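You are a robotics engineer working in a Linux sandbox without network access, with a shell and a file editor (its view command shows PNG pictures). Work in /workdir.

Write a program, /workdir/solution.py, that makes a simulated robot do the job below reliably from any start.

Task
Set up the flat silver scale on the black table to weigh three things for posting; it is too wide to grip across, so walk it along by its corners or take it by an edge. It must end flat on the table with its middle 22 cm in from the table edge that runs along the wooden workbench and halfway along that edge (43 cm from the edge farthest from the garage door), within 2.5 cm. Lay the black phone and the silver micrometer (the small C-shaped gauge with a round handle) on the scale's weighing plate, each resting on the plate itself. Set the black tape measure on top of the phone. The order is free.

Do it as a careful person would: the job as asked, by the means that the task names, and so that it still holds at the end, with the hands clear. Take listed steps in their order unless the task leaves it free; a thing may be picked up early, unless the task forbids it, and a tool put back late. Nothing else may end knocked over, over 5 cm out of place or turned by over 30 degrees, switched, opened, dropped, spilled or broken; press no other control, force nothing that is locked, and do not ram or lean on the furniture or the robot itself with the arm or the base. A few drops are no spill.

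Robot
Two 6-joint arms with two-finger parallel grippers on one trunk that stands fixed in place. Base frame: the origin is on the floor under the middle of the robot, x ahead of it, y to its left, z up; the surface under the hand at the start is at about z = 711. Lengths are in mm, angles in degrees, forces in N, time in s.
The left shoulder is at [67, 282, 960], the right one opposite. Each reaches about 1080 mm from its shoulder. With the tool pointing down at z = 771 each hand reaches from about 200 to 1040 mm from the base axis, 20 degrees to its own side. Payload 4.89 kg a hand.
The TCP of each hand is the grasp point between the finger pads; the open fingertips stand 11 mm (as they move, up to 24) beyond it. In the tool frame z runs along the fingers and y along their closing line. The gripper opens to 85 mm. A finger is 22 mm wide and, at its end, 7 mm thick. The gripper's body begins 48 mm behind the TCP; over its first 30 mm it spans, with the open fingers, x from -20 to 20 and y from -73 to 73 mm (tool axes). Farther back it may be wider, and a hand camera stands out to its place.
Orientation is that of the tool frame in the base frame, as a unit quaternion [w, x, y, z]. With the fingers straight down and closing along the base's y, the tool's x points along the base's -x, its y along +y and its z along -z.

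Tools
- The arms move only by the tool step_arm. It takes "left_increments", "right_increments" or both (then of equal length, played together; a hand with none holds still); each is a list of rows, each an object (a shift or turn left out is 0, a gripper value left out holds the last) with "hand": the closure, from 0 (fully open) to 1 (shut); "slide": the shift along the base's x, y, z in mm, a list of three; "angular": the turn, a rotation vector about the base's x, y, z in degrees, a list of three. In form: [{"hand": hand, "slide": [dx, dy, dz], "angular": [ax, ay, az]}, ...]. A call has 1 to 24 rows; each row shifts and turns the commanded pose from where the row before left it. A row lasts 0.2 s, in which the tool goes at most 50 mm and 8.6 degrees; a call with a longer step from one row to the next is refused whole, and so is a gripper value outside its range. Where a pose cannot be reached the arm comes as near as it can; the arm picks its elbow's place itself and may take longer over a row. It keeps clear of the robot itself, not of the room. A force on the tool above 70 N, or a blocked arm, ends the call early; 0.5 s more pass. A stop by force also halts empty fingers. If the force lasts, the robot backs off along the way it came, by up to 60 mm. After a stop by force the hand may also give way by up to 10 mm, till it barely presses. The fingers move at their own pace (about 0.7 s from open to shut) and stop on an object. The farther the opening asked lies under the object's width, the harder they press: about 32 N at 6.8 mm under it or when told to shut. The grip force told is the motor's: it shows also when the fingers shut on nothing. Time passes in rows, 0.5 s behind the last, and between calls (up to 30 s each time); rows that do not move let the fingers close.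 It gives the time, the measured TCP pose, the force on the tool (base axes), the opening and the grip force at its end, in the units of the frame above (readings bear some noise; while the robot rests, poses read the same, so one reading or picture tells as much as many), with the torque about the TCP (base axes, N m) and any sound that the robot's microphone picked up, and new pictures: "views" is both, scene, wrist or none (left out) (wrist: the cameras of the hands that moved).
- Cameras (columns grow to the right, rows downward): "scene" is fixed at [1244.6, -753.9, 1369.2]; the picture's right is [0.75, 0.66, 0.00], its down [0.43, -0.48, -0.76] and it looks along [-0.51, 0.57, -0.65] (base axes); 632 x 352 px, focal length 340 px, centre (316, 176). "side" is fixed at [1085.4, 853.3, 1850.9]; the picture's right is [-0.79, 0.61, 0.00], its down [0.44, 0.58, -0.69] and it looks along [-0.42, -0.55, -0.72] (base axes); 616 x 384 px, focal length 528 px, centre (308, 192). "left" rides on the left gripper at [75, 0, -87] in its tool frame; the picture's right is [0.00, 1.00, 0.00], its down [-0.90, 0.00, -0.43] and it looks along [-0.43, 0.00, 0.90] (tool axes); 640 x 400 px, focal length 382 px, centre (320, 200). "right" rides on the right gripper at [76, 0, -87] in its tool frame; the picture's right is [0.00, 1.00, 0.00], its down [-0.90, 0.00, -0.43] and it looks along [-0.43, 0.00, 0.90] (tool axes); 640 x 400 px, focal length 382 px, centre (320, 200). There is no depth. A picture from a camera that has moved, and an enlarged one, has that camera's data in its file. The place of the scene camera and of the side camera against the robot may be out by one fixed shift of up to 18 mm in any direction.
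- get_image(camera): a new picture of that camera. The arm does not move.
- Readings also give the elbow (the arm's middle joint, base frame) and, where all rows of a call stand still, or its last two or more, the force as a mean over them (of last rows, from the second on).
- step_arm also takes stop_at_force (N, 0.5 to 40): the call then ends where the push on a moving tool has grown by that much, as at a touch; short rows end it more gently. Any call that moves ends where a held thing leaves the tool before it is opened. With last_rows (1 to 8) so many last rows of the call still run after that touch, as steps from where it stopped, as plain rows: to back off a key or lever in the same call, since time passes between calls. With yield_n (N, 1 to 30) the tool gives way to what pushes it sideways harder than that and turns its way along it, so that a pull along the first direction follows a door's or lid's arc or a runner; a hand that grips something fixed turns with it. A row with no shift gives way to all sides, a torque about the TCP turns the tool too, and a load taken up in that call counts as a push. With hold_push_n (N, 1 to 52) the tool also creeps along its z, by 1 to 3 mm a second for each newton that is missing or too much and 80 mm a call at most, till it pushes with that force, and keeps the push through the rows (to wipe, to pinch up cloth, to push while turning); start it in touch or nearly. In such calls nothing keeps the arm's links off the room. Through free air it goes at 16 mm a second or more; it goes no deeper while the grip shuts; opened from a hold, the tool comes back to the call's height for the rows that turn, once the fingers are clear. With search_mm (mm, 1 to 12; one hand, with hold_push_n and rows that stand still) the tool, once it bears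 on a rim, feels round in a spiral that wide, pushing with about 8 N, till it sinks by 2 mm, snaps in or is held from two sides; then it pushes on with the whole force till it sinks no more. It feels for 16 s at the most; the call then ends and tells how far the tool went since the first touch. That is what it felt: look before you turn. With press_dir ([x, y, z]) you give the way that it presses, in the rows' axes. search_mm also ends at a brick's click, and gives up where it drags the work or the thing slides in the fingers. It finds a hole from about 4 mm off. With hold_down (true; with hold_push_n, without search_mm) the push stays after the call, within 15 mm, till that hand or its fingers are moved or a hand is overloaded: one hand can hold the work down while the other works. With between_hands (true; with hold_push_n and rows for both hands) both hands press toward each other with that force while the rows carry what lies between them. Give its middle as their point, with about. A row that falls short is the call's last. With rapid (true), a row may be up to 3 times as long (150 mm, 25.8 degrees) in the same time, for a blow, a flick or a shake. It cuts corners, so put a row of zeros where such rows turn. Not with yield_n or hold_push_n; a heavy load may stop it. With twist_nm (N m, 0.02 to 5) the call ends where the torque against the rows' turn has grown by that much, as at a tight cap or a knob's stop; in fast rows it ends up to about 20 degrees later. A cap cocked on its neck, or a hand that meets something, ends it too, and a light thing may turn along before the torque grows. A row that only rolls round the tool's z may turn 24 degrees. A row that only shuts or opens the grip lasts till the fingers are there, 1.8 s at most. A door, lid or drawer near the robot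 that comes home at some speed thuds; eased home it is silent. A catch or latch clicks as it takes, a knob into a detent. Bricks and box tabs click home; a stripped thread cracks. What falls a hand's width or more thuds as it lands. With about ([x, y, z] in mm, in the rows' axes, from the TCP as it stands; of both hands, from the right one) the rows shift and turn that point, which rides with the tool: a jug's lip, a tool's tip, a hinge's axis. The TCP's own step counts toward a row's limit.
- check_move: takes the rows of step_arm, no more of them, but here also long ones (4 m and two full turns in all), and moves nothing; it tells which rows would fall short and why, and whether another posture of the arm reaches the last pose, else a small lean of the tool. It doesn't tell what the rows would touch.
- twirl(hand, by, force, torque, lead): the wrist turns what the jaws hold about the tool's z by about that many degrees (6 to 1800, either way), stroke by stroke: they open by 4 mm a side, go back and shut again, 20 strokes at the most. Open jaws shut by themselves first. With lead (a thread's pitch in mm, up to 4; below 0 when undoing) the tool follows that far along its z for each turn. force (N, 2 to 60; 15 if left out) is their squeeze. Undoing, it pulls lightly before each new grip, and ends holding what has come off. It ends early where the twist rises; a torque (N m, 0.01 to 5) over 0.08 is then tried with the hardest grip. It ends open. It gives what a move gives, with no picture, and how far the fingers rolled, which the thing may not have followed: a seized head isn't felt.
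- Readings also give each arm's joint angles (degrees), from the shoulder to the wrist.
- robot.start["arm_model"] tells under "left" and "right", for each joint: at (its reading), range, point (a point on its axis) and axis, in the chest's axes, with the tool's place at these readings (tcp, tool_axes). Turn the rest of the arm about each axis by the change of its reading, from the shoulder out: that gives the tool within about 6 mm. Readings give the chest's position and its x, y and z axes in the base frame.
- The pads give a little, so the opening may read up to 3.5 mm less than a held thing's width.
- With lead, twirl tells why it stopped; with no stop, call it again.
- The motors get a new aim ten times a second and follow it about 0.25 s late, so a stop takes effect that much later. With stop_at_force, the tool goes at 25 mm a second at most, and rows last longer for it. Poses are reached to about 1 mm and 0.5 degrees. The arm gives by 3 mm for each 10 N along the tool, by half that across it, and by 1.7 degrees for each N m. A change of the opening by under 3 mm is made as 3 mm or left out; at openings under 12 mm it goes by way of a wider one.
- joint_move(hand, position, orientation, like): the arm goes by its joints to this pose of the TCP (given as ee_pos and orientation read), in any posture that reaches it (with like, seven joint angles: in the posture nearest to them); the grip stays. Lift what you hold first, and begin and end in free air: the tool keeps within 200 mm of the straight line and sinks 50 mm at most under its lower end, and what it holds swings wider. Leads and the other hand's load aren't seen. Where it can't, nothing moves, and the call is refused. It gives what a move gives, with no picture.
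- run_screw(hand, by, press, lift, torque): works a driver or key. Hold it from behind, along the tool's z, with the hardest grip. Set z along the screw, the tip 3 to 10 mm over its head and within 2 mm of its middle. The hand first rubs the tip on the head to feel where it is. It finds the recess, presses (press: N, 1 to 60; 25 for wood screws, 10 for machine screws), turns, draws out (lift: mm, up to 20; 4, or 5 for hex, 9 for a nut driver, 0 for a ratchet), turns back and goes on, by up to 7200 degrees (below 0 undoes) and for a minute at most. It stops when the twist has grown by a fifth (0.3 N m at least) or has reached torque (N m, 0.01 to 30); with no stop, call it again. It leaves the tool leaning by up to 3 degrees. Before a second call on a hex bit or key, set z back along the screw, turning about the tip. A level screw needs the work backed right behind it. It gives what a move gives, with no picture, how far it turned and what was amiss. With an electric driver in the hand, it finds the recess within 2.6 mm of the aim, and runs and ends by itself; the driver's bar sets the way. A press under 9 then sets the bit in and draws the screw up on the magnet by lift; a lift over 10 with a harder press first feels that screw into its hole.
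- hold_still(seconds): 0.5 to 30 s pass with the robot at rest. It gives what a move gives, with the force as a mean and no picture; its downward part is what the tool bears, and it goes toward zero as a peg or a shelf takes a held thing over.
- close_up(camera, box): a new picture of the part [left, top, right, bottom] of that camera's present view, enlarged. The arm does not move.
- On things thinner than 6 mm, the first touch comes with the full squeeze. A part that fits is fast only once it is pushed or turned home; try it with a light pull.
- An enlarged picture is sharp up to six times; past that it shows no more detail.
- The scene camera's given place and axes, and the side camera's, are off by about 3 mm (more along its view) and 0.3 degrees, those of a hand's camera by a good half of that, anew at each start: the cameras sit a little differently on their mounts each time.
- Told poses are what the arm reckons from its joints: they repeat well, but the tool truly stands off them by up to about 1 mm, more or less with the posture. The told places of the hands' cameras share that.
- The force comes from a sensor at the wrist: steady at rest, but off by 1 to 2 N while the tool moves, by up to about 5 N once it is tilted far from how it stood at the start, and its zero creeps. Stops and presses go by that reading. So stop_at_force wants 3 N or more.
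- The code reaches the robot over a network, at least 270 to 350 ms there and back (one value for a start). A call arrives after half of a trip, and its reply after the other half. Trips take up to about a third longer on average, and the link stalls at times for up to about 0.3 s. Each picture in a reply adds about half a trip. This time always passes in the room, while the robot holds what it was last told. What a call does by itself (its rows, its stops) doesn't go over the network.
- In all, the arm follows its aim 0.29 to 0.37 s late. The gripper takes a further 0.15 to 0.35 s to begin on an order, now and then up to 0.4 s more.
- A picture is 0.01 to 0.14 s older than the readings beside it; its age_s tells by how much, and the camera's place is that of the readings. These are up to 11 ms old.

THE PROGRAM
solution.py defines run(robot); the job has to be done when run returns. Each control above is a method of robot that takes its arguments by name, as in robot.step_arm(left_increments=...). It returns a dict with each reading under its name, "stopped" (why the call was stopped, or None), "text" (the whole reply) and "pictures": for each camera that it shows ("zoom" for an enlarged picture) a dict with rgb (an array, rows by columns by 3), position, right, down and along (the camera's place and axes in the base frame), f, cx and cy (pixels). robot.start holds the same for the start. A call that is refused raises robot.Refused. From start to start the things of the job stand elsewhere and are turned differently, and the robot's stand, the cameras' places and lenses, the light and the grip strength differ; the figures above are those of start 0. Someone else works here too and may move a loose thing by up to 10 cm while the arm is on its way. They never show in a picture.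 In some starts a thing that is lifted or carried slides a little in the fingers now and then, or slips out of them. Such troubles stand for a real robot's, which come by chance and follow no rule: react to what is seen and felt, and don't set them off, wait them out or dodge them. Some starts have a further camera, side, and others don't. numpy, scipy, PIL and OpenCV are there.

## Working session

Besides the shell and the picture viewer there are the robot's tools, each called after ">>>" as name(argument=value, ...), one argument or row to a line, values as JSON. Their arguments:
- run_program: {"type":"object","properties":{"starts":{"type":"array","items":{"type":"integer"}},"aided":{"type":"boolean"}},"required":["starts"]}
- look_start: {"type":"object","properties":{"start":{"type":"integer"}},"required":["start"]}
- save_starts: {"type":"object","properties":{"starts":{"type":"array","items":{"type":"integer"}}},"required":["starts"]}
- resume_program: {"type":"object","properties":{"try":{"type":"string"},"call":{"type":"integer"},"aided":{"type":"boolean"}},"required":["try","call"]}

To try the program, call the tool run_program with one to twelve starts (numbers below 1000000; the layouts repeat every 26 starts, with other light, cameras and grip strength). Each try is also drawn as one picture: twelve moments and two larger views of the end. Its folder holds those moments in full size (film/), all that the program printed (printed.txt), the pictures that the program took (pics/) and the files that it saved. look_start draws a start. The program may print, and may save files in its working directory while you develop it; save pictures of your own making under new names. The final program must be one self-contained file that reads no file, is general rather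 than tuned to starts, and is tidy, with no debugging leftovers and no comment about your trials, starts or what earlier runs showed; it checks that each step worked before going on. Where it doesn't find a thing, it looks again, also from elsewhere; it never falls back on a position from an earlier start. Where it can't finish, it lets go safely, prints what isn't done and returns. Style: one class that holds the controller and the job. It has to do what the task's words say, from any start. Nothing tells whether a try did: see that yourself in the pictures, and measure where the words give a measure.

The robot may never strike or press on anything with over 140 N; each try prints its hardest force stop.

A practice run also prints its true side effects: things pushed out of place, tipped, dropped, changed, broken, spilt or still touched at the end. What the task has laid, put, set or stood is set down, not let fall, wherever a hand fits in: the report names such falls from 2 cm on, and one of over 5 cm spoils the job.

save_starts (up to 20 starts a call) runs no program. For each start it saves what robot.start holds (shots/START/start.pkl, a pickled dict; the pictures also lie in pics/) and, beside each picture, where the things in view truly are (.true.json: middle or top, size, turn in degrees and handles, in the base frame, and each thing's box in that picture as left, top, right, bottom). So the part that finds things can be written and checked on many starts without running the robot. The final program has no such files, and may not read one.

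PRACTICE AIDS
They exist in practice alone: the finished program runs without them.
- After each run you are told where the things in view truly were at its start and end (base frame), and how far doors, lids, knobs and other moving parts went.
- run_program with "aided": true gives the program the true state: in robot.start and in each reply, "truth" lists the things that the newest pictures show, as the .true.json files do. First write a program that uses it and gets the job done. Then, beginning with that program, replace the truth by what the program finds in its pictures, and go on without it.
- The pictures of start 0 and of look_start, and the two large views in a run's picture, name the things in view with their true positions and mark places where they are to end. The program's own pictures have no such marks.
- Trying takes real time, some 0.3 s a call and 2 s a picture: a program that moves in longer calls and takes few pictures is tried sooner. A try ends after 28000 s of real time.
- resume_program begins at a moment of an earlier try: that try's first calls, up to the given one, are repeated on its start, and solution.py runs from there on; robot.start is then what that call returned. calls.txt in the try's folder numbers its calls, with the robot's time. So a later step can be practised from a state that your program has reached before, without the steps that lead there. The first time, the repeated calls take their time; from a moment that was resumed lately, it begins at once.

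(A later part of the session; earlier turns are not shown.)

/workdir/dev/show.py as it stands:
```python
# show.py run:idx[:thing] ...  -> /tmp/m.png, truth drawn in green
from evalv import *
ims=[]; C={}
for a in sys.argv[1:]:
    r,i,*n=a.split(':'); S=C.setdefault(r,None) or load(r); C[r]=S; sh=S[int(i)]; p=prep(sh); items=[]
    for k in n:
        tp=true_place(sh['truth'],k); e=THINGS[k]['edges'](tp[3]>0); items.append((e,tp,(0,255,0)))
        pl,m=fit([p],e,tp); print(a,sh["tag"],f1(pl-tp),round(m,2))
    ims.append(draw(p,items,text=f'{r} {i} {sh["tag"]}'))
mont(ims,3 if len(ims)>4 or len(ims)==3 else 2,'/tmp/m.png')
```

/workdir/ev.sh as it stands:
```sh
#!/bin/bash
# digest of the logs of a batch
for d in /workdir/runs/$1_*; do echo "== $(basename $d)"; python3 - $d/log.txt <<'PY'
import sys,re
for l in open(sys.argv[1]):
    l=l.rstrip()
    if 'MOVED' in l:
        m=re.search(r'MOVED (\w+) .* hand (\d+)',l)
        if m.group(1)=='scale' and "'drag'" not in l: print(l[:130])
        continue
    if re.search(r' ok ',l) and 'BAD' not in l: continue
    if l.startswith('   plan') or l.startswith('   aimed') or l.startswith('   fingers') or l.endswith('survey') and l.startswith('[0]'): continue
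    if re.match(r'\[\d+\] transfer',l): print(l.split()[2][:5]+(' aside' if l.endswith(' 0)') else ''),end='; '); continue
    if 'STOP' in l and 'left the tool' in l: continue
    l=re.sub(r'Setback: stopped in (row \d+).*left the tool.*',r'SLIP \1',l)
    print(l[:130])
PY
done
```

>>> run_program(
  starts=[23,26,27,28,29,30,31,32],
  aided=true,
)

```text
start 23: the program ran to its end; ended at 488 s after 273 calls; force stops 0; side effects: none; picture: runs/020_start23/film.png
truly, at the start (base frame, mm): parts scale middle [920.0, 155.0, 720.0], turned 90.0 degrees; black card table top [716.0, -66.0, 711.0], turned 90.0 degrees; mobile phone middle [713.0, -103.0, 716.0], turned -134.0 degrees; parts scale pan top [902.0, 155.0, 729.0], turned 90.0 degrees; micrometer middle [563.0, 79.0, 718.0], turned 82.0 degrees; tape measure middle [579.0, -115.0, 728.0], turned -164.0 degrees; tape hook middle [558.0, -96.0, 725.0], slid to -0.0 (shut 0.0, open 210.0); yellow square head middle [438.0, -190.0, 721.0], slid to -0.0 (shut -20.0, open 301.0); tape lock slide middle [575.0, -87.0, 725.0], slid to 0.0 (shut 0.0, open 6.0); phone power key middle [669.0, -92.0, 717.0], slid to -0.0 (shut 0.0, open 1.0); short bush bracket middle [427.0, -419.0, 780.0], turned to 0.0 degrees (shut 0.0, open 45.0); micrometer ratchet middle [570.0, 4.0, 721.0], turned to 0.0 degrees (shut 0.0, open 360.0); combination square middle [431.0, -40.0, 717.0], turned 76.0 degrees; test supply middle [613.0, 540.0, 763.0], turned 90.0 degrees; red test probe middle [850.0, 497.0, 722.0], turned -90.0 degrees; micrometer thimble middle [574.0, 32.0, 720.0], turned to 1441.2 degrees (shut 0.0, open 18000.0)
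truly, at the end (base frame, mm): parts scale middle [715.0, 147.0, 720.0], turned 90.0 degrees; black card table top [716.0, -66.0, 711.0], turned 90.0 degrees; mobile phone middle [694.0, 115.0, 734.0], turned 1.0 degrees; parts scale pan top [697.0, 147.0, 729.0], turned 90.0 degrees; micrometer middle [708.0, 191.0, 736.0], turned 0.0 degrees; tape measure middle [688.0, 117.0, 756.0], turned -165.0 degrees; short bush bracket middle [427.0, -419.0, 780.0], turned to 0.0 degrees (shut 0.0, open 45.0); test supply plug middle [467.0, 670.0, 811.0], turned 90.0 degrees; far sway bar arm middle [334.0, -544.0, 753.0], turned to -0.1 degrees (shut 0.0, open 25.0); test supply middle [613.0, 540.0, 763.0], turned 90.0 degrees; blue bleed nipple cap middle [677.0, -470.0, 788.0], turned 99.0 degrees; yellow square head middle [438.0, -190.0, 721.0], slid to -0.0 (shut -20.0, open 301.0); square lock nut middle [429.0, -179.0, 724.0], turned to 180.0 degrees (shut 0.0, open 180.0)
truly, parts that move: tape hook slides from 0 (shut) to 210 (open) mm: -0 at the start, -0 to -0 on the way, -0 at the end; yellow square head slides from -20 (shut) to 301 (open) mm: -0 at the start, -0 to -0 on the way, -0 at the end; tape lock slide slides from 0 (shut) to 6 (open) mm: 0 at the start, 0 to 0 on the way, 0 at the end; phone power key slides from 0 (shut) to 1 (open) mm: -0 at the start, -0 to -0 on the way, -0 at the end; short bush bracket turns from 0 (shut) to 45 (open) degrees: 0 at the start, 0 to 0 on the way, 0 at the end; micrometer ratchet turns from 0 (shut) to 360 (open) degrees: 0 at the start, 0 to 0 on the way, 0 at the end; micrometer thimble turns from 0 (shut) to 18000 (open) degrees: 1441.2 at the start, 1424.8 to 1441.2 on the way, 1427.2 at the end; micrometer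 spindle slides from 0 (shut) to 25 (open) mm: 2 at the start, 2 to 2 on the way, 2 at the end

start 26: the program ran to its end; ended at 661 s after 376 calls; force stops 0; side effects: none; picture: runs/020_start26/film.png
truly, at the start (base frame, mm): parts scale middle [790.0, 198.0, 720.0], turned 90.0 degrees; black card table top [666.0, -66.0, 711.0], turned 90.0 degrees; mobile phone middle [673.0, -37.0, 716.0], turned 13.0 degrees; parts scale pan top [772.0, 198.0, 729.0], turned 90.0 degrees; micrometer middle [336.0, 311.0, 718.0], turned 109.0 degrees; tape measure middle [522.0, -50.0, 728.0], turned -158.0 degrees; phone volume key middle [654.0, -81.0, 717.0], slid to -0.0 (shut 0.0, open 1.0); test supply middle [563.0, 540.0, 763.0], turned 90.0 degrees; phone power key middle [703.0, -70.0, 717.0], slid to -0.0 (shut 0.0, open 1.0); red test probe middle [800.0, 497.0, 722.0], turned -90.0 degrees; loom connector middle [878.0, -320.0, 802.0], turned to -1.1 degrees (shut -15.0, open 60.0); sway bar middle [819.0, -490.0, 757.0], turned 99.0 degrees; parts scale tare button middle [876.0, 253.0, 730.0], slid to -0.0 (shut 0.0, open 2.0); two-core probe lead middle [732.0, 658.0, 714.0]; yellow square head middle [388.0, -190.0, 721.0], slid to -0.0 (shut -20.0, open 301.0); loom tail middle [923.0, -372.0, 800.0], turned to 0.0 degrees (shut -50.0, open 50.0)
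truly, at the end (base frame, mm): parts scale middle [671.0, 142.0, 720.0], turned 91.0 degrees; black card table top [666.0, -66.0, 711.0], turned 90.0 degrees; mobile phone middle [656.0, 110.0, 734.0], turned 0.0 degrees; parts scale pan top [653.0, 142.0, 729.0], turned 91.0 degrees; micrometer middle [667.0, 183.0, 736.0], turned 0.0 degrees; tape measure middle [653.0, 110.0, 756.0], turned -176.0 degrees; short bush bracket middle [377.0, -419.0, 780.0], turned to 0.0 degrees (shut 0.0, open 45.0); test supply plug middle [417.0, 670.0, 811.0], turned 90.0 degrees; test supply middle [563.0, 540.0, 763.0], turned 90.0 degrees; blue bleed nipple cap middle [627.0, -470.0, 788.0], turned 99.0 degrees; test supply cord middle [447.0, 643.0, 731.0]; far sway bar arm middle [284.0, -543.0, 753.0], turned to -0.1 degrees (shut 0.0, open 25.0); yellow square head middle [388.0, -190.0, 721.0], slid to -0.0 (shut -20.0, open 301.0); square lock nut middle [379.0, -178.0, 724.0], turned to 180.0 degrees (shut 0.0, open 180.0)
truly, parts that move: phone volume key slides from 0 (shut) to 1 (open) mm: -0 at the start, -0 to -0 on the way, -0 at the end; phone power key slides from 0 (shut) to 1 (open) mm: -0 at the start, -0 to -0 on the way, -0 at the end; loom connector turns from -15 (shut) to 60 (open) degrees: -1.1 at the start, -1.1 to -1.1 on the way, -1.1 at the end; parts scale tare button slides from 0 (shut) to 2 (open) mm: -0 at the start, -0 to -0 on the way, -0 at the end; yellow square head slides from -20 (shut) to 301 (open) mm: -0 at the start, -0 to -0 on the way, -0 at the end; loom tail turns from -50 (shut) to 50 (open) degrees: 0 at the start, 0 to 0 on the way, 0 at the end; short bush bracket turns from 0 (shut) to 45 (open) degrees: 0 at the start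, 0 to 0 on the way, 0 at the end; far sway bar arm turns from 0 (shut) to 25 (open) degrees: -0.1 at the start, -0.1 to -0.1 on the way, -0.1 at the end

start 27: the program ran to its end; ended at 408 s after 222 calls; force stops 0; side effects: none; picture: runs/020_start27/film.png
truly, at the start (base frame, mm): parts scale middle [887.0, 31.0, 720.0], turned 90.0 degrees; black card table top [616.0, -66.0, 711.0], turned 90.0 degrees; mobile phone middle [675.0, -46.0, 716.0], turned -14.0 degrees; parts scale pan top [869.0, 31.0, 729.0], turned 90.0 degrees; micrometer middle [267.0, 224.0, 718.0], turned -143.0 degrees; tape measure middle [468.0, -24.0, 728.0], turned -66.0 degrees; red test probe middle [750.0, 497.0, 722.0], turned -90.0 degrees; test supply middle [513.0, 540.0, 763.0], turned 90.0 degrees; test supply power key middle [595.0, 576.0, 738.0], slid to -0.0 (shut 0.0, open 2.0); phone volume key middle [638.0, -77.0, 717.0], slid to -0.0 (shut 0.0, open 1.0); phone power key middle [687.0, -89.0, 717.0], slid to -0.0 (shut 0.0, open 1.0); loom connector middle [828.0, -320.0, 802.0], turned to -1.1 degrees (shut -15.0, open 60.0); sway bar middle [769.0, -490.0, 757.0], turned 99.0 degrees; yellow square head middle [338.0, -190.0, 721.0], slid to -0.0 (shut -20.0, open 301.0); two-core probe lead middle [682.0, 658.0, 714.0]; loom tail middle [873.0, -372.0, 800.0], turned to 0.0 degrees (shut -50.0, open 50.0)
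truly, at the end (base frame, mm): parts scale middle [618.0, 141.0, 720.0], turned 89.0 degrees; black card table top [616.0, -66.0, 711.0], turned 90.0 degrees; mobile phone middle [597.0, 105.0, 734.0], turned -1.0 degrees; parts scale pan top [600.0, 141.0, 729.0], turned 89.0 degrees; micrometer middle [613.0, 182.0, 736.0], turned 1.0 degrees; tape measure middle [595.0, 102.0, 756.0], turned -68.0 degrees; short bush bracket middle [327.0, -419.0, 780.0], turned to 0.0 degrees (shut 0.0, open 45.0); test supply plug middle [367.0, 670.0, 811.0], turned 90.0 degrees; test supply middle [513.0, 540.0, 763.0], turned 90.0 degrees; blue bleed nipple cap middle [577.0, -470.0, 788.0], turned 99.0 degrees; test supply cord middle [397.0, 643.0, 731.0]; test supply power key middle [595.0, 576.0, 738.0], slid to -0.0 (shut 0.0, open 2.0); far sway bar arm middle [234.0, -543.0, 753.0], turned to -0.1 degrees (shut 0.0, open 25.0); yellow square head middle [338.0, -190.0, 721.0], slid to -0.0 (shut -20.0, open 301.0); sway bar middle [769.0, -490.0, 757.0], turned 99.0 degrees; square lock nut middle [329.0, -179.0, 724.0], turned to 180.0 degrees (shut 0.0, open 180.0)
truly, parts that move: test supply power key slides from 0 (shut) to 2 (open) mm: -0 at the start, -0 to -0 on the way, -0 at the end; phone volume key slides from 0 (shut) to 1 (open) mm: -0 at the start, -0 to -0 on the way, -0 at the end; phone power key slides from 0 (shut) to 1 (open) mm: -0 at the start, -0 to -0 on the way, -0 at the end; loom connector turns from -15 (shut) to 60 (open) degrees: -1.1 at the start, -1.1 to -1.1 on the way, -1.1 at the end; yellow square head slides from -20 (shut) to 301 (open) mm: -0 at the start, -0 to -0 on the way, -0 at the end; loom tail turns from -50 (shut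) to 50 (open) degrees: 0 at the start, 0 to 0 on the way, 0 at the end; short bush bracket turns from 0 (shut) to 45 (open) degrees: 0 at the start, 0 to 0 on the way, 0 at the end; far sway bar arm turns from 0 (shut) to 25 (open) degrees: -0.1 at the start, -0.1 to -0.1 on the way, -0.1 at the end

start 28: the program ran to its end; ended at 414 s after 229 calls; force stops 0; side effects: none; picture: runs/020_start28/film.png
truly, at the start (base frame, mm): parts scale middle [1030.0, 85.0, 720.0], turned 90.0 degrees; black card table top [716.0, -66.0, 711.0], turned 90.0 degrees; mobile phone middle [718.0, -52.0, 716.0], turned -179.0 degrees; parts scale pan top [1012.0, 85.0, 729.0], turned 90.0 degrees; micrometer middle [488.0, 326.0, 718.0], turned 117.0 degrees; tape measure middle [580.0, -80.0, 728.0], turned -86.0 degrees; tape hook middle [557.0, -96.0, 725.0], slid to -0.0 (shut 0.0, open 210.0); tape lock slide middle [552.0, -78.0, 725.0], slid to 0.0 (shut 0.0, open 6.0); micrometer ratchet middle [537.0, 268.0, 721.0], turned to -0.0 degrees (shut 0.0, open 360.0); micrometer thimble middle [524.0, 293.0, 720.0], turned to 1441.5 degrees (shut 0.0, open 18000.0); yellow square head middle [438.0, -190.0, 721.0], slid to -0.0 (shut -20.0, open 301.0); micrometer spindle middle [502.0, 336.0, 718.0], slid to 2.0 (shut 0.0, open 25.0); combination square middle [431.0, -40.0, 717.0], turned 76.0 degrees; test supply middle [613.0, 540.0, 763.0], turned 90.0 degrees; short bush bracket middle [427.0, -419.0, 780.0], turned to 0.0 degrees (shut 0.0, open 45.0); phone volume key middle [745.0, -12.0, 717.0], slid to -0.0 (shut 0.0, open 1.0)
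truly, at the end (base frame, mm): parts scale middle [719.0, 139.0, 720.0], turned 90.0 degrees; black card table top [716.0, -66.0, 711.0], turned 90.0 degrees; mobile phone middle [698.0, 105.0, 734.0], turned 180.0 degrees; parts scale pan top [701.0, 139.0, 729.0], turned 90.0 degrees; micrometer middle [714.0, 182.0, 736.0], turned 0.0 degrees; tape measure middle [695.0, 103.0, 756.0], turned -84.0 degrees; short bush bracket middle [427.0, -419.0, 780.0], turned to 0.0 degrees (shut 0.0, open 45.0); test supply plug middle [467.0, 670.0, 811.0], turned 90.0 degrees; far sway bar arm middle [334.0, -544.0, 753.0], turned to -0.1 degrees (shut 0.0, open 25.0); test supply middle [613.0, 540.0, 763.0], turned 90.0 degrees; blue bleed nipple cap middle [677.0, -470.0, 788.0], turned 99.0 degrees; yellow square head middle [438.0, -190.0, 721.0], slid to -0.0 (shut -20.0, open 301.0); square lock nut middle [429.0, -179.0, 724.0], turned to 180.0 degrees (shut 0.0, open 180.0); test supply power key middle [695.0, 576.0, 738.0], slid to -0.0 (shut 0.0, open 2.0)
truly, parts that move: tape hook slides from 0 (shut) to 210 (open) mm: -0 at the start, -0 to -0 on the way, -0 at the end; tape lock slide slides from 0 (shut) to 6 (open) mm: 0 at the start, 0 to 0 on the way, 0 at the end; micrometer ratchet turns from 0 (shut) to 360 (open) degrees: -0 at the start, -0 to -0 on the way, 0 at the end; micrometer thimble turns from 0 (shut) to 18000 (open) degrees: 1441.5 at the start, 1415.4 to 1441.8 on the way, 1417.7 at the end; yellow square head slides from -20 (shut) to 301 (open) mm: -0 at the start, -0 to -0 on the way, -0 at the end; micrometer spindle slides from 0 (shut) to 25 (open) mm: 2 at the start, 2 to 2 on the way, 2 at the end; short bush bracket turns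 from 0 (shut) to 45 (open) degrees: 0 at the start, 0 to 0 on the way, 0 at the end; phone volume key slides from 0 (shut) to 1 (open) mm: -0 at the start, -0 to -0 on the way, -0 at the end

start 29: the program ran to its end; ended at 308 s after 161 calls; force stops 0; side effects: none; picture: runs/020_start29/film.png
truly, at the start (base frame, mm): parts scale middle [1020.0, 52.0, 720.0], turned 90.0 degrees; black card table top [666.0, -66.0, 711.0], turned 90.0 degrees; mobile phone middle [747.0, -131.0, 716.0], turned 22.0 degrees; parts scale pan top [1002.0, 52.0, 729.0], turned 90.0 degrees; micrometer middle [288.0, 222.0, 718.0], turned 97.0 degrees; tape measure middle [549.0, -134.0, 728.0], turned -161.0 degrees; tape lock slide middle [543.0, -106.0, 725.0], slid to 0.0 (shut 0.0, open 6.0); tape hook middle [528.0, -116.0, 725.0], slid to -0.0 (shut 0.0, open 210.0); yellow square head middle [388.0, -190.0, 721.0], slid to -0.0 (shut -20.0, open 301.0); test supply middle [563.0, 540.0, 763.0], turned 90.0 degrees; combination square middle [381.0, -40.0, 717.0], turned 76.0 degrees; sway bar middle [819.0, -490.0, 757.0], turned 99.0 degrees; loom connector middle [878.0, -320.0, 802.0], turned to -1.1 degrees (shut -15.0, open 60.0); short bush bracket middle [377.0, -419.0, 780.0], turned to 0.0 degrees (shut 0.0, open 45.0); test supply power key middle [645.0, 576.0, 738.0], slid to -0.0 (shut 0.0, open 2.0); red test probe middle [800.0, 497.0, 722.0], turned -90.0 degrees
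truly, at the end (base frame, mm): parts scale middle [669.0, 140.0, 720.0], turned 89.0 degrees; black card table top [666.0, -66.0, 711.0], turned 90.0 degrees; mobile phone middle [650.0, 106.0, 734.0], turned -1.0 degrees; parts scale pan top [651.0, 140.0, 729.0], turned 89.0 degrees; micrometer middle [666.0, 183.0, 736.0], turned -1.0 degrees; tape measure middle [650.0, 105.0, 756.0], turned -161.0 degrees; short bush bracket middle [377.0, -419.0, 780.0], turned to 0.0 degrees (shut 0.0, open 45.0); test supply plug middle [417.0, 670.0, 811.0], turned 90.0 degrees; test supply middle [563.0, 540.0, 763.0], turned 90.0 degrees; blue bleed nipple cap middle [627.0, -470.0, 788.0], turned 99.0 degrees; far sway bar arm middle [284.0, -543.0, 753.0], turned to -0.1 degrees (shut 0.0, open 25.0); test supply power key middle [645.0, 576.0, 738.0], slid to -0.0 (shut 0.0, open 2.0); yellow square head middle [388.0, -190.0, 721.0], slid to -0.0 (shut -20.0, open 301.0); square lock nut middle [379.0, -178.0, 724.0], turned to 180.0 degrees (shut 0.0, open 180.0)
truly, parts that move: tape lock slide slides from 0 (shut) to 6 (open) mm: 0 at the start, 0 to 0 on the way, 0 at the end; tape hook slides from 0 (shut) to 210 (open) mm: -0 at the start, -0 to -0 on the way, -0 at the end; yellow square head slides from -20 (shut) to 301 (open) mm: -0 at the start, -0 to -0 on the way, -0 at the end; loom connector turns from -15 (shut) to 60 (open) degrees: -1.1 at the start, -1.1 to -1.1 on the way, -1.1 at the end; short bush bracket turns from 0 (shut) to 45 (open) degrees: 0 at the start, 0 to 0 on the way, 0 at the end; test supply power key slides from 0 (shut) to 2 (open) mm: -0 at the start, -0 to -0 on the way, -0 at the end; far sway bar arm turns from 0 (shut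) to 25 (open) degrees: -0.1 at the start, -0.1 to -0.1 on the way, -0.1 at the end; micrometer spindle slides from 0 (shut) to 25 (open) mm: 2 at the start, 2 to 2 on the way, 2 at the end

start 30: the program ran to its end; ended at 346 s after 182 calls; force stops 0; side effects: none; picture: runs/020_start30/film.png
truly, at the start (base frame, mm): parts scale middle [826.0, 144.0, 720.0], turned 90.0 degrees; black card table top [666.0, -16.0, 711.0], turned 90.0 degrees; mobile phone middle [733.0, -25.0, 716.0], turned -170.0 degrees; parts scale pan top [808.0, 144.0, 729.0], turned 90.0 degrees; micrometer middle [668.0, 345.0, 718.0], turned -5.0 degrees; tape measure middle [524.0, -80.0, 728.0], turned -163.0 degrees; test supply middle [563.0, 590.0, 763.0], turned 90.0 degrees; sway bar middle [818.0, -440.0, 757.0], turned 99.0 degrees; blue bleed nipple cap middle [627.0, -420.0, 788.0], turned 99.0 degrees; micrometer ratchet middle [593.0, 335.0, 721.0], turned to 0.0 degrees (shut 0.0, open 360.0); micrometer thimble middle [621.0, 332.0, 720.0], turned to 1441.2 degrees (shut 0.0, open 18000.0); loom connector middle [878.0, -270.0, 802.0], turned to -1.1 degrees (shut -15.0, open 60.0); micrometer spindle middle [669.0, 328.0, 718.0], slid to 2.0 (shut 0.0, open 25.0); loom tail middle [923.0, -323.0, 800.0], turned to 0.0 degrees (shut -50.0, open 50.0); red test probe middle [800.0, 547.0, 722.0], turned -90.0 degrees; tape lock slide middle [519.0, -52.0, 725.0], slid to 0.0 (shut 0.0, open 6.0)
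truly, at the end (base frame, mm): parts scale middle [670.0, 187.0, 720.0], turned 90.0 degrees; black card table top [666.0, -16.0, 711.0], turned 90.0 degrees; mobile phone middle [651.0, 154.0, 734.0], turned 179.0 degrees; parts scale pan top [652.0, 187.0, 729.0], turned 90.0 degrees; micrometer middle [669.0, 232.0, 736.0], turned 0.0 degrees; tape measure middle [652.0, 154.0, 756.0], turned -163.0 degrees; short bush bracket middle [377.0, -369.0, 780.0], turned to 0.0 degrees (shut 0.0, open 45.0); test supply plug middle [417.0, 720.0, 811.0], turned 90.0 degrees; test supply middle [563.0, 590.0, 763.0], turned 90.0 degrees; blue bleed nipple cap middle [627.0, -420.0, 788.0], turned 99.0 degrees; far sway bar arm middle [284.0, -494.0, 753.0], turned to -0.1 degrees (shut 0.0, open 25.0); yellow square head middle [388.0, -140.0, 721.0], slid to -0.0 (shut -20.0, open 301.0); square lock nut middle [379.0, -129.0, 724.0], turned to 180.0 degrees (shut 0.0, open 180.0)
truly, parts that move: micrometer ratchet turns from 0 (shut) to 360 (open) degrees: 0 at the start, 0 to 0 on the way, 0 at the end; micrometer thimble turns from 0 (shut) to 18000 (open) degrees: 1441.2 at the start, 1427.2 to 1441.3 on the way, 1427.2 at the end; loom connector turns from -15 (shut) to 60 (open) degrees: -1.1 at the start, -1.1 to -1.1 on the way, -1.1 at the end; micrometer spindle slides from 0 (shut) to 25 (open) mm: 2 at the start, 2 to 2 on the way, 2 at the end; loom tail turns from -50 (shut) to 50 (open) degrees: 0 at the start, 0 to 0 on the way, 0 at the end; tape lock slide slides from 0 (shut) to 6 (open) mm: 0 at the start, 0 to 0 on the way, 0 at the end; short bush bracket turns from 0 (shut) to 45 (open) degrees: 0 at the start, 0 to 0 on the way, 0 at the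 end; far sway bar arm turns from 0 (shut) to 25 (open) degrees: -0.1 at the start, -0.1 to -0.1 on the way, -0.1 at the end

start 31: the program ran to its end; ended at 454 s after 264 calls; force stops 0; side effects: none; picture: runs/020_start31/film.png
truly, at the start (base frame, mm): parts scale middle [884.0, 204.0, 720.0], turned 90.0 degrees; black card table top [666.0, -66.0, 711.0], turned 90.0 degrees; mobile phone middle [704.0, -78.0, 716.0], turned -40.0 degrees; parts scale pan top [866.0, 204.0, 729.0], turned 90.0 degrees; micrometer middle [370.0, 327.0, 718.0], turned 7.0 degrees; tape measure middle [550.0, -62.0, 728.0], turned 169.0 degrees; phone power key middle [696.0, -122.0, 717.0], slid to -0.0 (shut 0.0, open 1.0); phone volume key middle [657.0, -90.0, 717.0], slid to -0.0 (shut 0.0, open 1.0); loom connector middle [878.0, -320.0, 802.0], turned to -1.1 degrees (shut -15.0, open 60.0); test supply middle [563.0, 540.0, 763.0], turned 90.0 degrees; sway bar middle [818.0, -490.0, 757.0], turned 99.0 degrees; micrometer thimble middle [327.0, 304.0, 720.0], turned to 1441.2 degrees (shut 0.0, open 18000.0); loom tail middle [923.0, -373.0, 800.0], turned to 0.0 degrees (shut -50.0, open 50.0); test supply power key middle [645.0, 576.0, 738.0], slid to -0.0 (shut 0.0, open 2.0); caliper slider middle [953.0, -147.0, 719.0], slid to 55.0 (shut 0.0, open 150.0); test supply plug middle [417.0, 670.0, 811.0], turned 90.0 degrees
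truly, at the end (base frame, mm): parts scale middle [667.0, 148.0, 720.0], turned 89.0 degrees; black card table top [666.0, -66.0, 711.0], turned 90.0 degrees; mobile phone middle [642.0, 116.0, 734.0], turned -1.0 degrees; parts scale pan top [649.0, 149.0, 729.0], turned 89.0 degrees; micrometer middle [661.0, 194.0, 736.0], turned -1.0 degrees; tape measure middle [640.0, 118.0, 756.0], turned 169.0 degrees; short bush bracket middle [377.0, -419.0, 780.0], turned to 0.0 degrees (shut 0.0, open 45.0); test supply plug middle [417.0, 670.0, 811.0], turned 90.0 degrees; test supply middle [563.0, 540.0, 763.0], turned 90.0 degrees; blue bleed nipple cap middle [627.0, -470.0, 788.0], turned 99.0 degrees; test supply cord middle [447.0, 643.0, 731.0]; far sway bar arm middle [284.0, -544.0, 753.0], turned to -0.1 degrees (shut 0.0, open 25.0); test supply power key middle [645.0, 576.0, 738.0], slid to -0.0 (shut 0.0, open 2.0); yellow square head middle [388.0, -190.0, 721.0], slid to -0.0 (shut -20.0, open 301.0); square lock nut middle [379.0, -179.0, 724.0], turned to 180.0 degrees (shut 0.0, open 180.0)
truly, parts that move: phone power key slides from 0 (shut) to 1 (open) mm: -0 at the start, -0 to -0 on the way, -0 at the end; phone volume key slides from 0 (shut) to 1 (open) mm: -0 at the start, -0 to -0 on the way, -0 at the end; loom connector turns from -15 (shut) to 60 (open) degrees: -1.1 at the start, -1.1 to -1.1 on the way, -1.1 at the end; micrometer thimble turns from 0 (shut) to 18000 (open) degrees: 1441.2 at the start, 1441.2 to 1441.2 on the way, 1441.2 at the end; loom tail turns from -50 (shut) to 50 (open) degrees: 0 at the start, 0 to 0 on the way, 0 at the end; test supply power key slides from 0 (shut) to 2 (open) mm: -0 at the start, -0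 to -0 on the way, -0 at the end; caliper slider slides from 0 (shut) to 150 (open) mm: 55 at the start, 55 to 55 on the way, 55 at the end; short bush bracket turns from 0 (shut) to 45 (open) degrees: 0 at the start, 0 to 0 on the way, 0 at the end

start 32: the program ran to its end; ended at 351 s after 198 calls; force stops 0; side effects: none; picture: runs/020_start32/film.png
truly, at the start (base frame, mm): parts scale middle [889.0, 172.0, 720.0], turned 90.0 degrees; black card table top [666.0, -66.0, 711.0], turned 90.0 degrees; mobile phone middle [736.0, -50.0, 716.0], turned -10.0 degrees; parts scale pan top [871.0, 172.0, 729.0], turned 90.0 degrees; micrometer middle [390.0, 237.0, 718.0], turned -90.0 degrees; tape measure middle [530.0, -148.0, 728.0], turned 139.0 degrees; tape hook middle [535.0, -120.0, 725.0], slid to -0.0 (shut 0.0, open 210.0); tape lock slide middle [551.0, -129.0, 725.0], slid to 0.0 (shut 0.0, open 6.0); phone volume key middle [702.0, -84.0, 717.0], slid to -0.0 (shut 0.0, open 1.0); yellow square head middle [388.0, -190.0, 721.0], slid to -0.0 (shut -20.0, open 301.0); combination square middle [381.0, -40.0, 717.0], turned 76.0 degrees; phone power key middle [751.0, -92.0, 717.0], slid to -0.0 (shut 0.0, open 1.0); test supply middle [563.0, 540.0, 763.0], turned 90.0 degrees; micrometer ratchet middle [374.0, 311.0, 721.0], turned to 0.0 degrees (shut 0.0, open 360.0); micrometer thimble middle [373.0, 283.0, 720.0], turned to 1441.2 degrees (shut 0.0, open 18000.0); short bush bracket middle [377.0, -419.0, 780.0], turned to 0.0 degrees (shut 0.0, open 45.0)
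truly, at the end (base frame, mm): parts scale middle [671.0, 146.0, 720.0], turned 90.0 degrees; black card table top [666.0, -66.0, 711.0], turned 90.0 degrees; mobile phone middle [655.0, 113.0, 734.0], turned -1.0 degrees; parts scale pan top [653.0, 145.0, 729.0], turned 90.0 degrees; micrometer middle [669.0, 189.0, 736.0], turned 1.0 degrees; tape measure middle [658.0, 117.0, 756.0], turned 136.0 degrees; short bush bracket middle [377.0, -419.0, 780.0], turned to 0.0 degrees (shut 0.0, open 45.0); test supply plug middle [417.0, 670.0, 811.0], turned 90.0 degrees; test supply middle [563.0, 540.0, 763.0], turned 90.0 degrees; blue bleed nipple cap middle [627.0, -470.0, 788.0], turned 99.0 degrees; far sway bar arm middle [284.0, -544.0, 753.0], turned to -0.1 degrees (shut 0.0, open 25.0); yellow square head middle [388.0, -190.0, 721.0], slid to -0.0 (shut -20.0, open 301.0); square lock nut middle [379.0, -179.0, 724.0], turned to 180.0 degrees (shut 0.0, open 180.0)
truly, parts that move: tape hook slides from 0 (shut) to 210 (open) mm: -0 at the start, -0 to -0 on the way, -0 at the end; tape lock slide slides from 0 (shut) to 6 (open) mm: 0 at the start, 0 to 0 on the way, 0 at the end; phone volume key slides from 0 (shut) to 1 (open) mm: -0 at the start, -0 to -0 on the way, -0 at the end; yellow square head slides from -20 (shut) to 301 (open) mm: -0 at the start, -0 to -0 on the way, -0 at the end; phone power key slides from 0 (shut) to 1 (open) mm: -0 at the start, -0 to -0 on the way, -0 at the end; micrometer ratchet turns from 0 (shut) to 360 (open) degrees: 0 at the start, 0 to 0 on the way, 0 at the end; micrometer thimble turns from 0 (shut) to 18000 (open) degrees: 1441.2 at the start, 1441.2 to 1442 on the way, 1442 at the end; short bush bracket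 turns from 0 (shut) to 45 (open) degrees: 0 at the start, 0 to 0 on the way, 0 at the end
```

```bash
cd /workdir && ./ev.sh 020 | cut -c1-170 | head -120; grep -h aimed runs/020_*/log.txt | sort | awk '{print $2,$4,$5,$6}' | tr '\n' ';'
```

```text
== 020_start23
[47] drag left (802 160 32 -90 35 0) way (-205 -9)
  [52] #9 aim scale MISS 0.33 (922 155 180 0) err (1.9 0.3 -179.8 0.0) BAD
Setback: the scale is not where it was
micro aside; SLIP row 3
micro aside; [116] drag left (802 137 32 -90 35 0) way (-205 -9)
phone; SLIP row 5
phone; SLIP row 5
phone; micro; tape; Done.
table err (-3.8 2.3 0.1 0.0) real 331 cpu 30
== 020_start26
[47] drag right (677 143 32 90 35 -0) way (-125 -58)
  [53] #9 aim scale MISS 0.30 (790 196 180 0) err (-0.5 -1.6 -179.8 0.0) BAD
Setback: the scale is not where it was
[60] drag left (678 167 32 90 35 -0) way (-125 -58)
phone; micro; Setback: the fingers did not shut on the micrometer
micro; tape; SLIP row 4
tape; SLIP row 11
  [220] #34 look micrometer MISS 0.33 (633 50 178 18) err (-34.3 -133.1 178.1 0.0) BAD
  [220] #34 look tape MISS 0.35 (613 26 191 0) err (2.3 -5.7 -0.4 2.0) BAD tilt 23
[220] survey
  [255] #41 survey tape MISS 0.31 (609 32 191 0) err (-1.9 -0.3 0.0 2.0) BAD tilt 23
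  [259] #42 survey tape MISS 0.31 (609 32 191 0) err (-1.9 -0.3 -0.3 2.0) BAD tilt 23
  [263] #43 survey tape MISS 0.32 (612 31 194 0) err (0.9 -1.1 2.8 2.0) BAD tilt 23
  [310] #52 survey tape MISS 0.31 (613 49 10 0) err (2.3 17.0 179.4 2.0) BAD tilt 23
  [315] #53 survey tape MISS 0.32 (609 32 191 0) err (-1.8 -0.1 0.0 2.0) BAD tilt 23
  [320] #54 survey tape MISS 0.35 (612 24 190 0) err (1.0 -7.6 -0.7 2.0) BAD tilt 23
tape; [324] PUSH tape (611 32 -169 -2) tilt 23 gap -11 off scale
[336] DRAW tape (610 25 -177 0) tilt 0 gap -2
tape; Done.
table err (-0.3 -5.4 -0.2 0.0) real 432 cpu 47
== 020_start27
phone aside; [73] drag left (772 80 32 -90 35 0) way (-272 111)
  [78] #13 aim scale MISS 0.30 (888 31 -0 0) err (1.3 -0.4 -0.1 0.0) BAD
Setback: the scale is not where it was
[87] drag left (771 56 32 -90 35 0) way (-271 111)
phone; micro; SLIP row 21
micro; tape; Done.
table err (-2.0 -1.1 -0.1 0.0) real 275 cpu 28
== 020_start28
[92] drag left (917 106 32 -90 35 -0) way (-318 54)
phone; micro; SLIP row 5
micro; tape; Done.
table err (-0.7 -1.7 0.5 0.0) real 275 cpu 35
== 020_start29
[49] drag left (906 82 32 -90 35 0) way (-355 92)
phone; micro; tape; Done.
table err (-1.0 -0.4 0.1 0.0) real 201 cpu 22
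== 020_start30
[49] drag left (713 175 32 90 35 -0) way (-161 45)
phone; micro; SLIP row 6
micro; tape; Done.
table err (-0.4 -4.2 -0.3 0.0) real 229 cpu 28
== 020_start31
[48] drag left (767 175 32 -90 35 0) way (-219 -59)
  [56] #10 aim scale MISS 0.32 (884 205 360 0) err (0.4 1.4 0.1 0.0) BAD
Setback: the scale is not where it was
[63] drag left (767 199 32 -90 35 0) way (-219 -59)
  [71] #13 aim scale MISS 0.31 (885 205 -0 0) err (0.7 0.5 -0.2 0.0) BAD
Setback: the scale is not where it was
[78] drag right (767 151 32 -90 35 0) way (-219 -58)
  [86] #16 aim scale MISS 0.29 (887 201 360 0) err (2.8 -3.1 0.1 0.0) BAD
Setback: the scale is not where it was
[94] drag left (767 175 32 -90 35 0) way (-220 -58)
  [102] #19 aim scale MISS 0.32 (885 205 360 0) err (0.7 1.1 0.1 0.0) BAD
Setback: the scale is not where it was
[109] drag left (767 223 32 -90 35 0) way (-220 -59)
  [119] MOVED scale (884 204 0 0)->(980 209 -2 0) tilt 0 hand 160 w 30/85 in ['travel', 'set_opening', 'set_opening']
  #23 confirm fails, truly off by 97
Setback: the scale is not where it was
[130] drag left (862 191 32 88 35 -1) way (-315 -64)
  [136] #25 aim scale MISS 0.32 (981 209 358 0) err (0.9 -0.5 0.2 0.0) BAD
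Setback: the scale is not where it was
[143] drag left (862 167 32 88 35 -1) way (-316 -64)
  [149] #27 aim scale MISS 0.30 (981 210 358 0) err (0.9 0.5 0.3 0.0) BAD
Setback: the scale is not where it was
[156] drag left (863 215 32 88 35 -1) way (-315 -64)
phone; micro; tape; Done.
table err (-4.7 2.8 -0.1 0.0) real 296 cpu 33
== 020_start32
[50] drag left (775 161 32 -90 35 0) way (-223 -27)
  [58] #10 aim scale MISS 0.30 (890 172 0 0) err (1.5 -0.3 0.0 0.0) BAD
Setback: the scale is not where it was
[65] drag left (775 137 32 -90 35 0) way (-222 -27)
  [73] #13 aim scale MISS 0.30 (891 170 0 0) err (2.0 -1.8 0.1 0.0) BAD
Setback: the scale is not where it was
[80] drag left (775 185 32 -90 35 0) way (-223 -27)
phone;   [110] #19 aim phone MISS 0.37 (665 -24 171 0) err (4.5 -0.7 -179.3 0.0) BAD
Setback: the phone is not where it was
phone; micro; tape; Done.
table err (0.5 2.1 0.0 0.0) real 227 cpu 26
micrometer (-0.0 -0.1 -1.3);micrometer (-0.3 1.1 0.1);micrometer (-0.5 1.0 0.4);micrometer (-0.6 -0.5 1.5);micrometer (-0.6 0.1 0.2);micrometer (-0.7 -0.5 0.5);micrometer (-1.1 -0.5 0.0);micrometer (0.2 0.1 0.4);micrometer (0.4 0.2 0.6);micrometer (0.4 0.8 -0.5);micrometer (0.4 1.6 -0.9);micrometer (0.5 0.5 -0.2);micrometer (0.9 0.2 -1.1);micrometer (1.1 0.4 -1.2);phone (-0.8 -0.5 0.5);phone (-1.1 -2.7 0.1);phone (-2.3 -3.5 -0.3);phone (0.3 -0.5 -0.6);phone (0.5 -0.2 -0.7);phone (0.5 0.2 -0.1);phone (0.8 0.4 -0.5);phone (1.1 -0.5 -0.0);phone (1.2 -0.6 -0.0);phone (2.3 -0.7 -0.9);phone (2.9 0.7 -0.2);scale (-0.2 0.9 0.4);scale (-0.3 1.0 -0.2);scale (-0.6 0.5 0.0);scale (-0.6 1.2 0.0);scale (-0.7 -0.1 -0.1);scale (-1.4 1.3 0.0);scale (0.1 -1.5 -0.0);scale (0.9 2.6 0.1);scale (1.2 -1.2 0.5);tape (-0.0 -1.3 0.4);tape (-0.6 0.5 -1.3);tape (-0.8 -0.5 -1.0);tape (-0.9 1.9 -3.1);tape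 (-1.0 0.3 -1.4);tape (-1.2 1.5 0.1);tape (-1.8 1.8 -0.1);tape (-1.9 1.3 -1.4);tape (-2.0 -0.5 -2.0);tape (0.1 1.6 -0.7);
```

```bash
cd /workdir && grep -B3 "aimed phone" runs/020_*/log.txt | grep -v "plan\|^--" | cut -c6-140; python3 dev/show.py 020_start31:10:scale 020_start31:13:scale 020_start32:10:scale 020_start32:19:phone
```

```text
020_start23/log.txt-  [149] #23 aim phone ok 0.58 (713 -105 226 0) err (-0.4 -0.9 -0.1 0.0)  
020_start23/log.txt-  [153] #24 aim phone ok 0.59 (712 -104 226 0) err (-2.1 0.1 0.0 0.0)  
020_start23/log.txt:   aimed phone err (1.2 -0.6 -0.0)
020_start23/log.txt-  [172] #27 aim phone ok 0.58 (714 -106 226 0) err (-0.5 -1.3 -0.2 0.0)  
020_start23/log.txt-  [176] #28 aim phone ok 0.59 (713 -104 226 0) err (-1.7 0.3 0.1 0.0)  
020_start23/log.txt:   aimed phone err (1.1 -0.5 -0.0)
020_start23/log.txt-  [195] #31 aim phone ok 0.52 (724 -112 247 0) err (-0.6 -2.2 -0.8 0.0)  
020_start23/log.txt-  [199] #32 aim phone ok 0.54 (723 -111 247 0) err (-2.4 -1.6 -1.1 0.0)  
020_start23/log.txt:   aimed phone err (2.3 -0.7 -0.9)
020_start26/log.txt-  [92] #15 aim phone ok 0.51 (674 -36 12 0) err (1.3 -0.1 -0.9 0.0)  
020_start26/log.txt-  [96] #16 aim phone ok 0.65 (672 -37 13 0) err (-0.4 -0.7 -0.4 0.0)  
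020_start26/log.txt:   aimed phone err (0.3 -0.5 -0.6)
020_start27/log.txt-  [52] #9 aim phone ok 0.47 (679 -45 346 0) err (4.2 -0.1 -0.2 0.0)  
020_start27/log.txt-  [56] #10 aim phone ok 0.58 (672 -45 346 0) err (-3.0 0.3 -0.1 0.0)  
020_start27/log.txt:   aimed phone err (0.5 0.2 -0.1)
020_start27/log.txt-  [118] #19 aim phone ok 0.46 (617 -149 345 0) err (4.0 -1.0 -0.9 0.0)  
020_start27/log.txt-  [122] #20 aim phone ok 0.60 (610 -147 346 0) err (-3.1 0.5 -0.4 0.0)  
020_start27/log.txt:   aimed phone err (0.5 -0.2 -0.7)
020_start28/log.txt-  [124] #21 aim phone ok 0.54 (718 -52 181 0) err (0.4 0.7 0.3 0.0)  
020_start28/log.txt-  [128] #22 aim phone ok 0.58 (720 -48 181 0) err (1.7 4.8 -0.1 0.0)  
020_start28/log.txt:   aimed phone err (-1.1 -2.7 0.1)
020_start29/log.txt-  [81] #13 aim phone ok 0.58 (746 -128 22 0) err (-0.2 2.2 -0.4 0.0)  
020_start29/log.txt-  [85] #14 aim phone ok 0.60 (748 -131 21 0) err (1.5 -0.8 -0.6 0.0)  
020_start29/log.txt:   aimed phone err (0.8 0.4 -0.5)
020_start30/log.txt-  [81] #13 aim phone ok 0.60 (732 -22 190 0) err (-0.8 3.9 -0.1 0.0)  
020_start30/log.txt-  [85] #14 aim phone ok 0.59 (737 -22 190 0) err (4.0 3.9 -0.4 0.0)  
020_start30/log.txt:   aimed phone err (-2.3 -3.5 -0.3)
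020_start31/log.txt-  [188] #33 aim phone ok 0.44 (708 -79 140 0) err (3.4 -1.9 179.9 0.0)  
020_start31/log.txt-  [192] #34 aim phone ok 0.53 (707 -78 320 0) err (1.9 -0.8 -0.3 0.0)  
020_start31/log.txt:   aimed phone err (2.9 0.7 -0.2)
020_start32/log.txt-  [122] #21 aim phone ok 0.49 (662 -22 350 0) err (2.1 0.8 0.4 0.0)  
020_start32/log.txt-  [126] #22 aim phone ok 0.56 (656 -24 351 0) err (-3.8 -1.4 0.5 0.0)  
020_start32/log.txt:   aimed phone err (-0.8 -0.5 0.5)
020_start31:10:scale aim<aim (0.9 -0.2 0.1 0.0) 0.33
020_start31:13:scale aim<aim (0.4 1.7 -0.2 0.0) 0.31
020_start32:10:scale aim<aim (2.6 -4.6 0.0 0.0) 0.3
020_start32:19:phone aim<aim (2.2 2.0 0.5 0.0) 0.33
```

View /tmp/m.png

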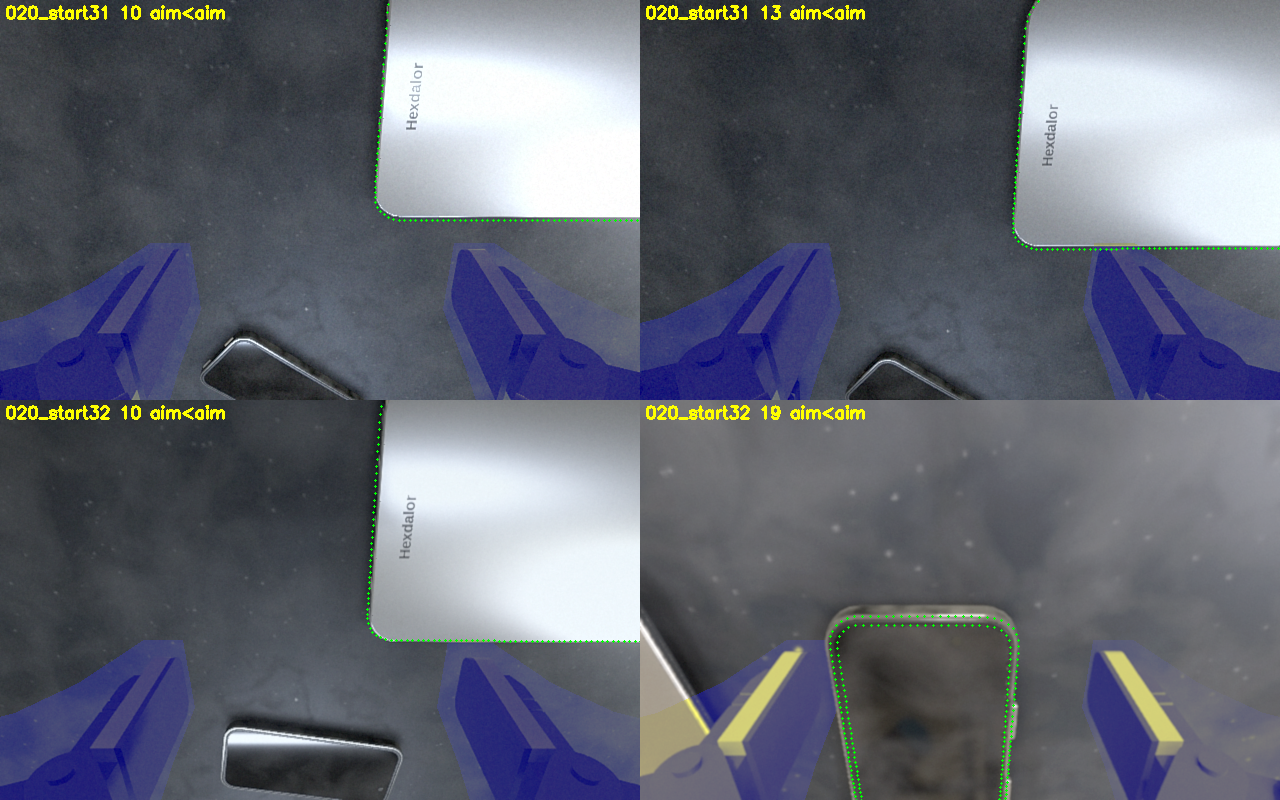

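```bash
cd /workdir && cat dev/show.py; python3 dev/show.py 020_start30:13:phone 020_start30:14:phone 020_start28:22:phone 020_start31:33:phone 020_start31:34:phone 020_start23:32:phone
```

```text
# show.py run:idx[:thing] ...  -> /tmp/m.png, truth drawn in green
from evalv import *
ims=[]; C={}
for a in sys.argv[1:]:
    r,i,*n=a.split(':'); S=C.setdefault(r,None) or load(r); C[r]=S; sh=S[int(i)]; p=prep(sh); items=[]
    for k in n:
        tp=true_place(sh['truth'],k); e=THINGS[k]['edges'](tp[3]>0); items.append((e,tp,(0,255,0)))
        pl,m=fit([p],e,tp); print(a,sh["tag"],f1(pl-tp),round(m,2))
    ims.append(draw(p,items,text=f'{r} {i} {sh["tag"]}'))
mont(ims,3 if len(ims)>4 or len(ims)==3 else 2,'/tmp/m.png')
020_start30:13:phone aim<aim (-3.2 3.4 -0.1 0.0) 0.6
020_start30:14:phone aim<aim (1.0 3.4 -0.3 0.0) 0.59
020_start28:22:phone aim<aim (0.2 4.6 -0.1 0.0) 0.58
020_start31:33:phone aim<aim (2.8 -1.4 -0.1 0.0) 0.44
020_start31:34:phone aim<aim (0.3 0.4 -0.8 0.0) 0.55
020_start23:32:phone aim<aim (-1.8 -0.1 -1.1 0.0) 0.54
```

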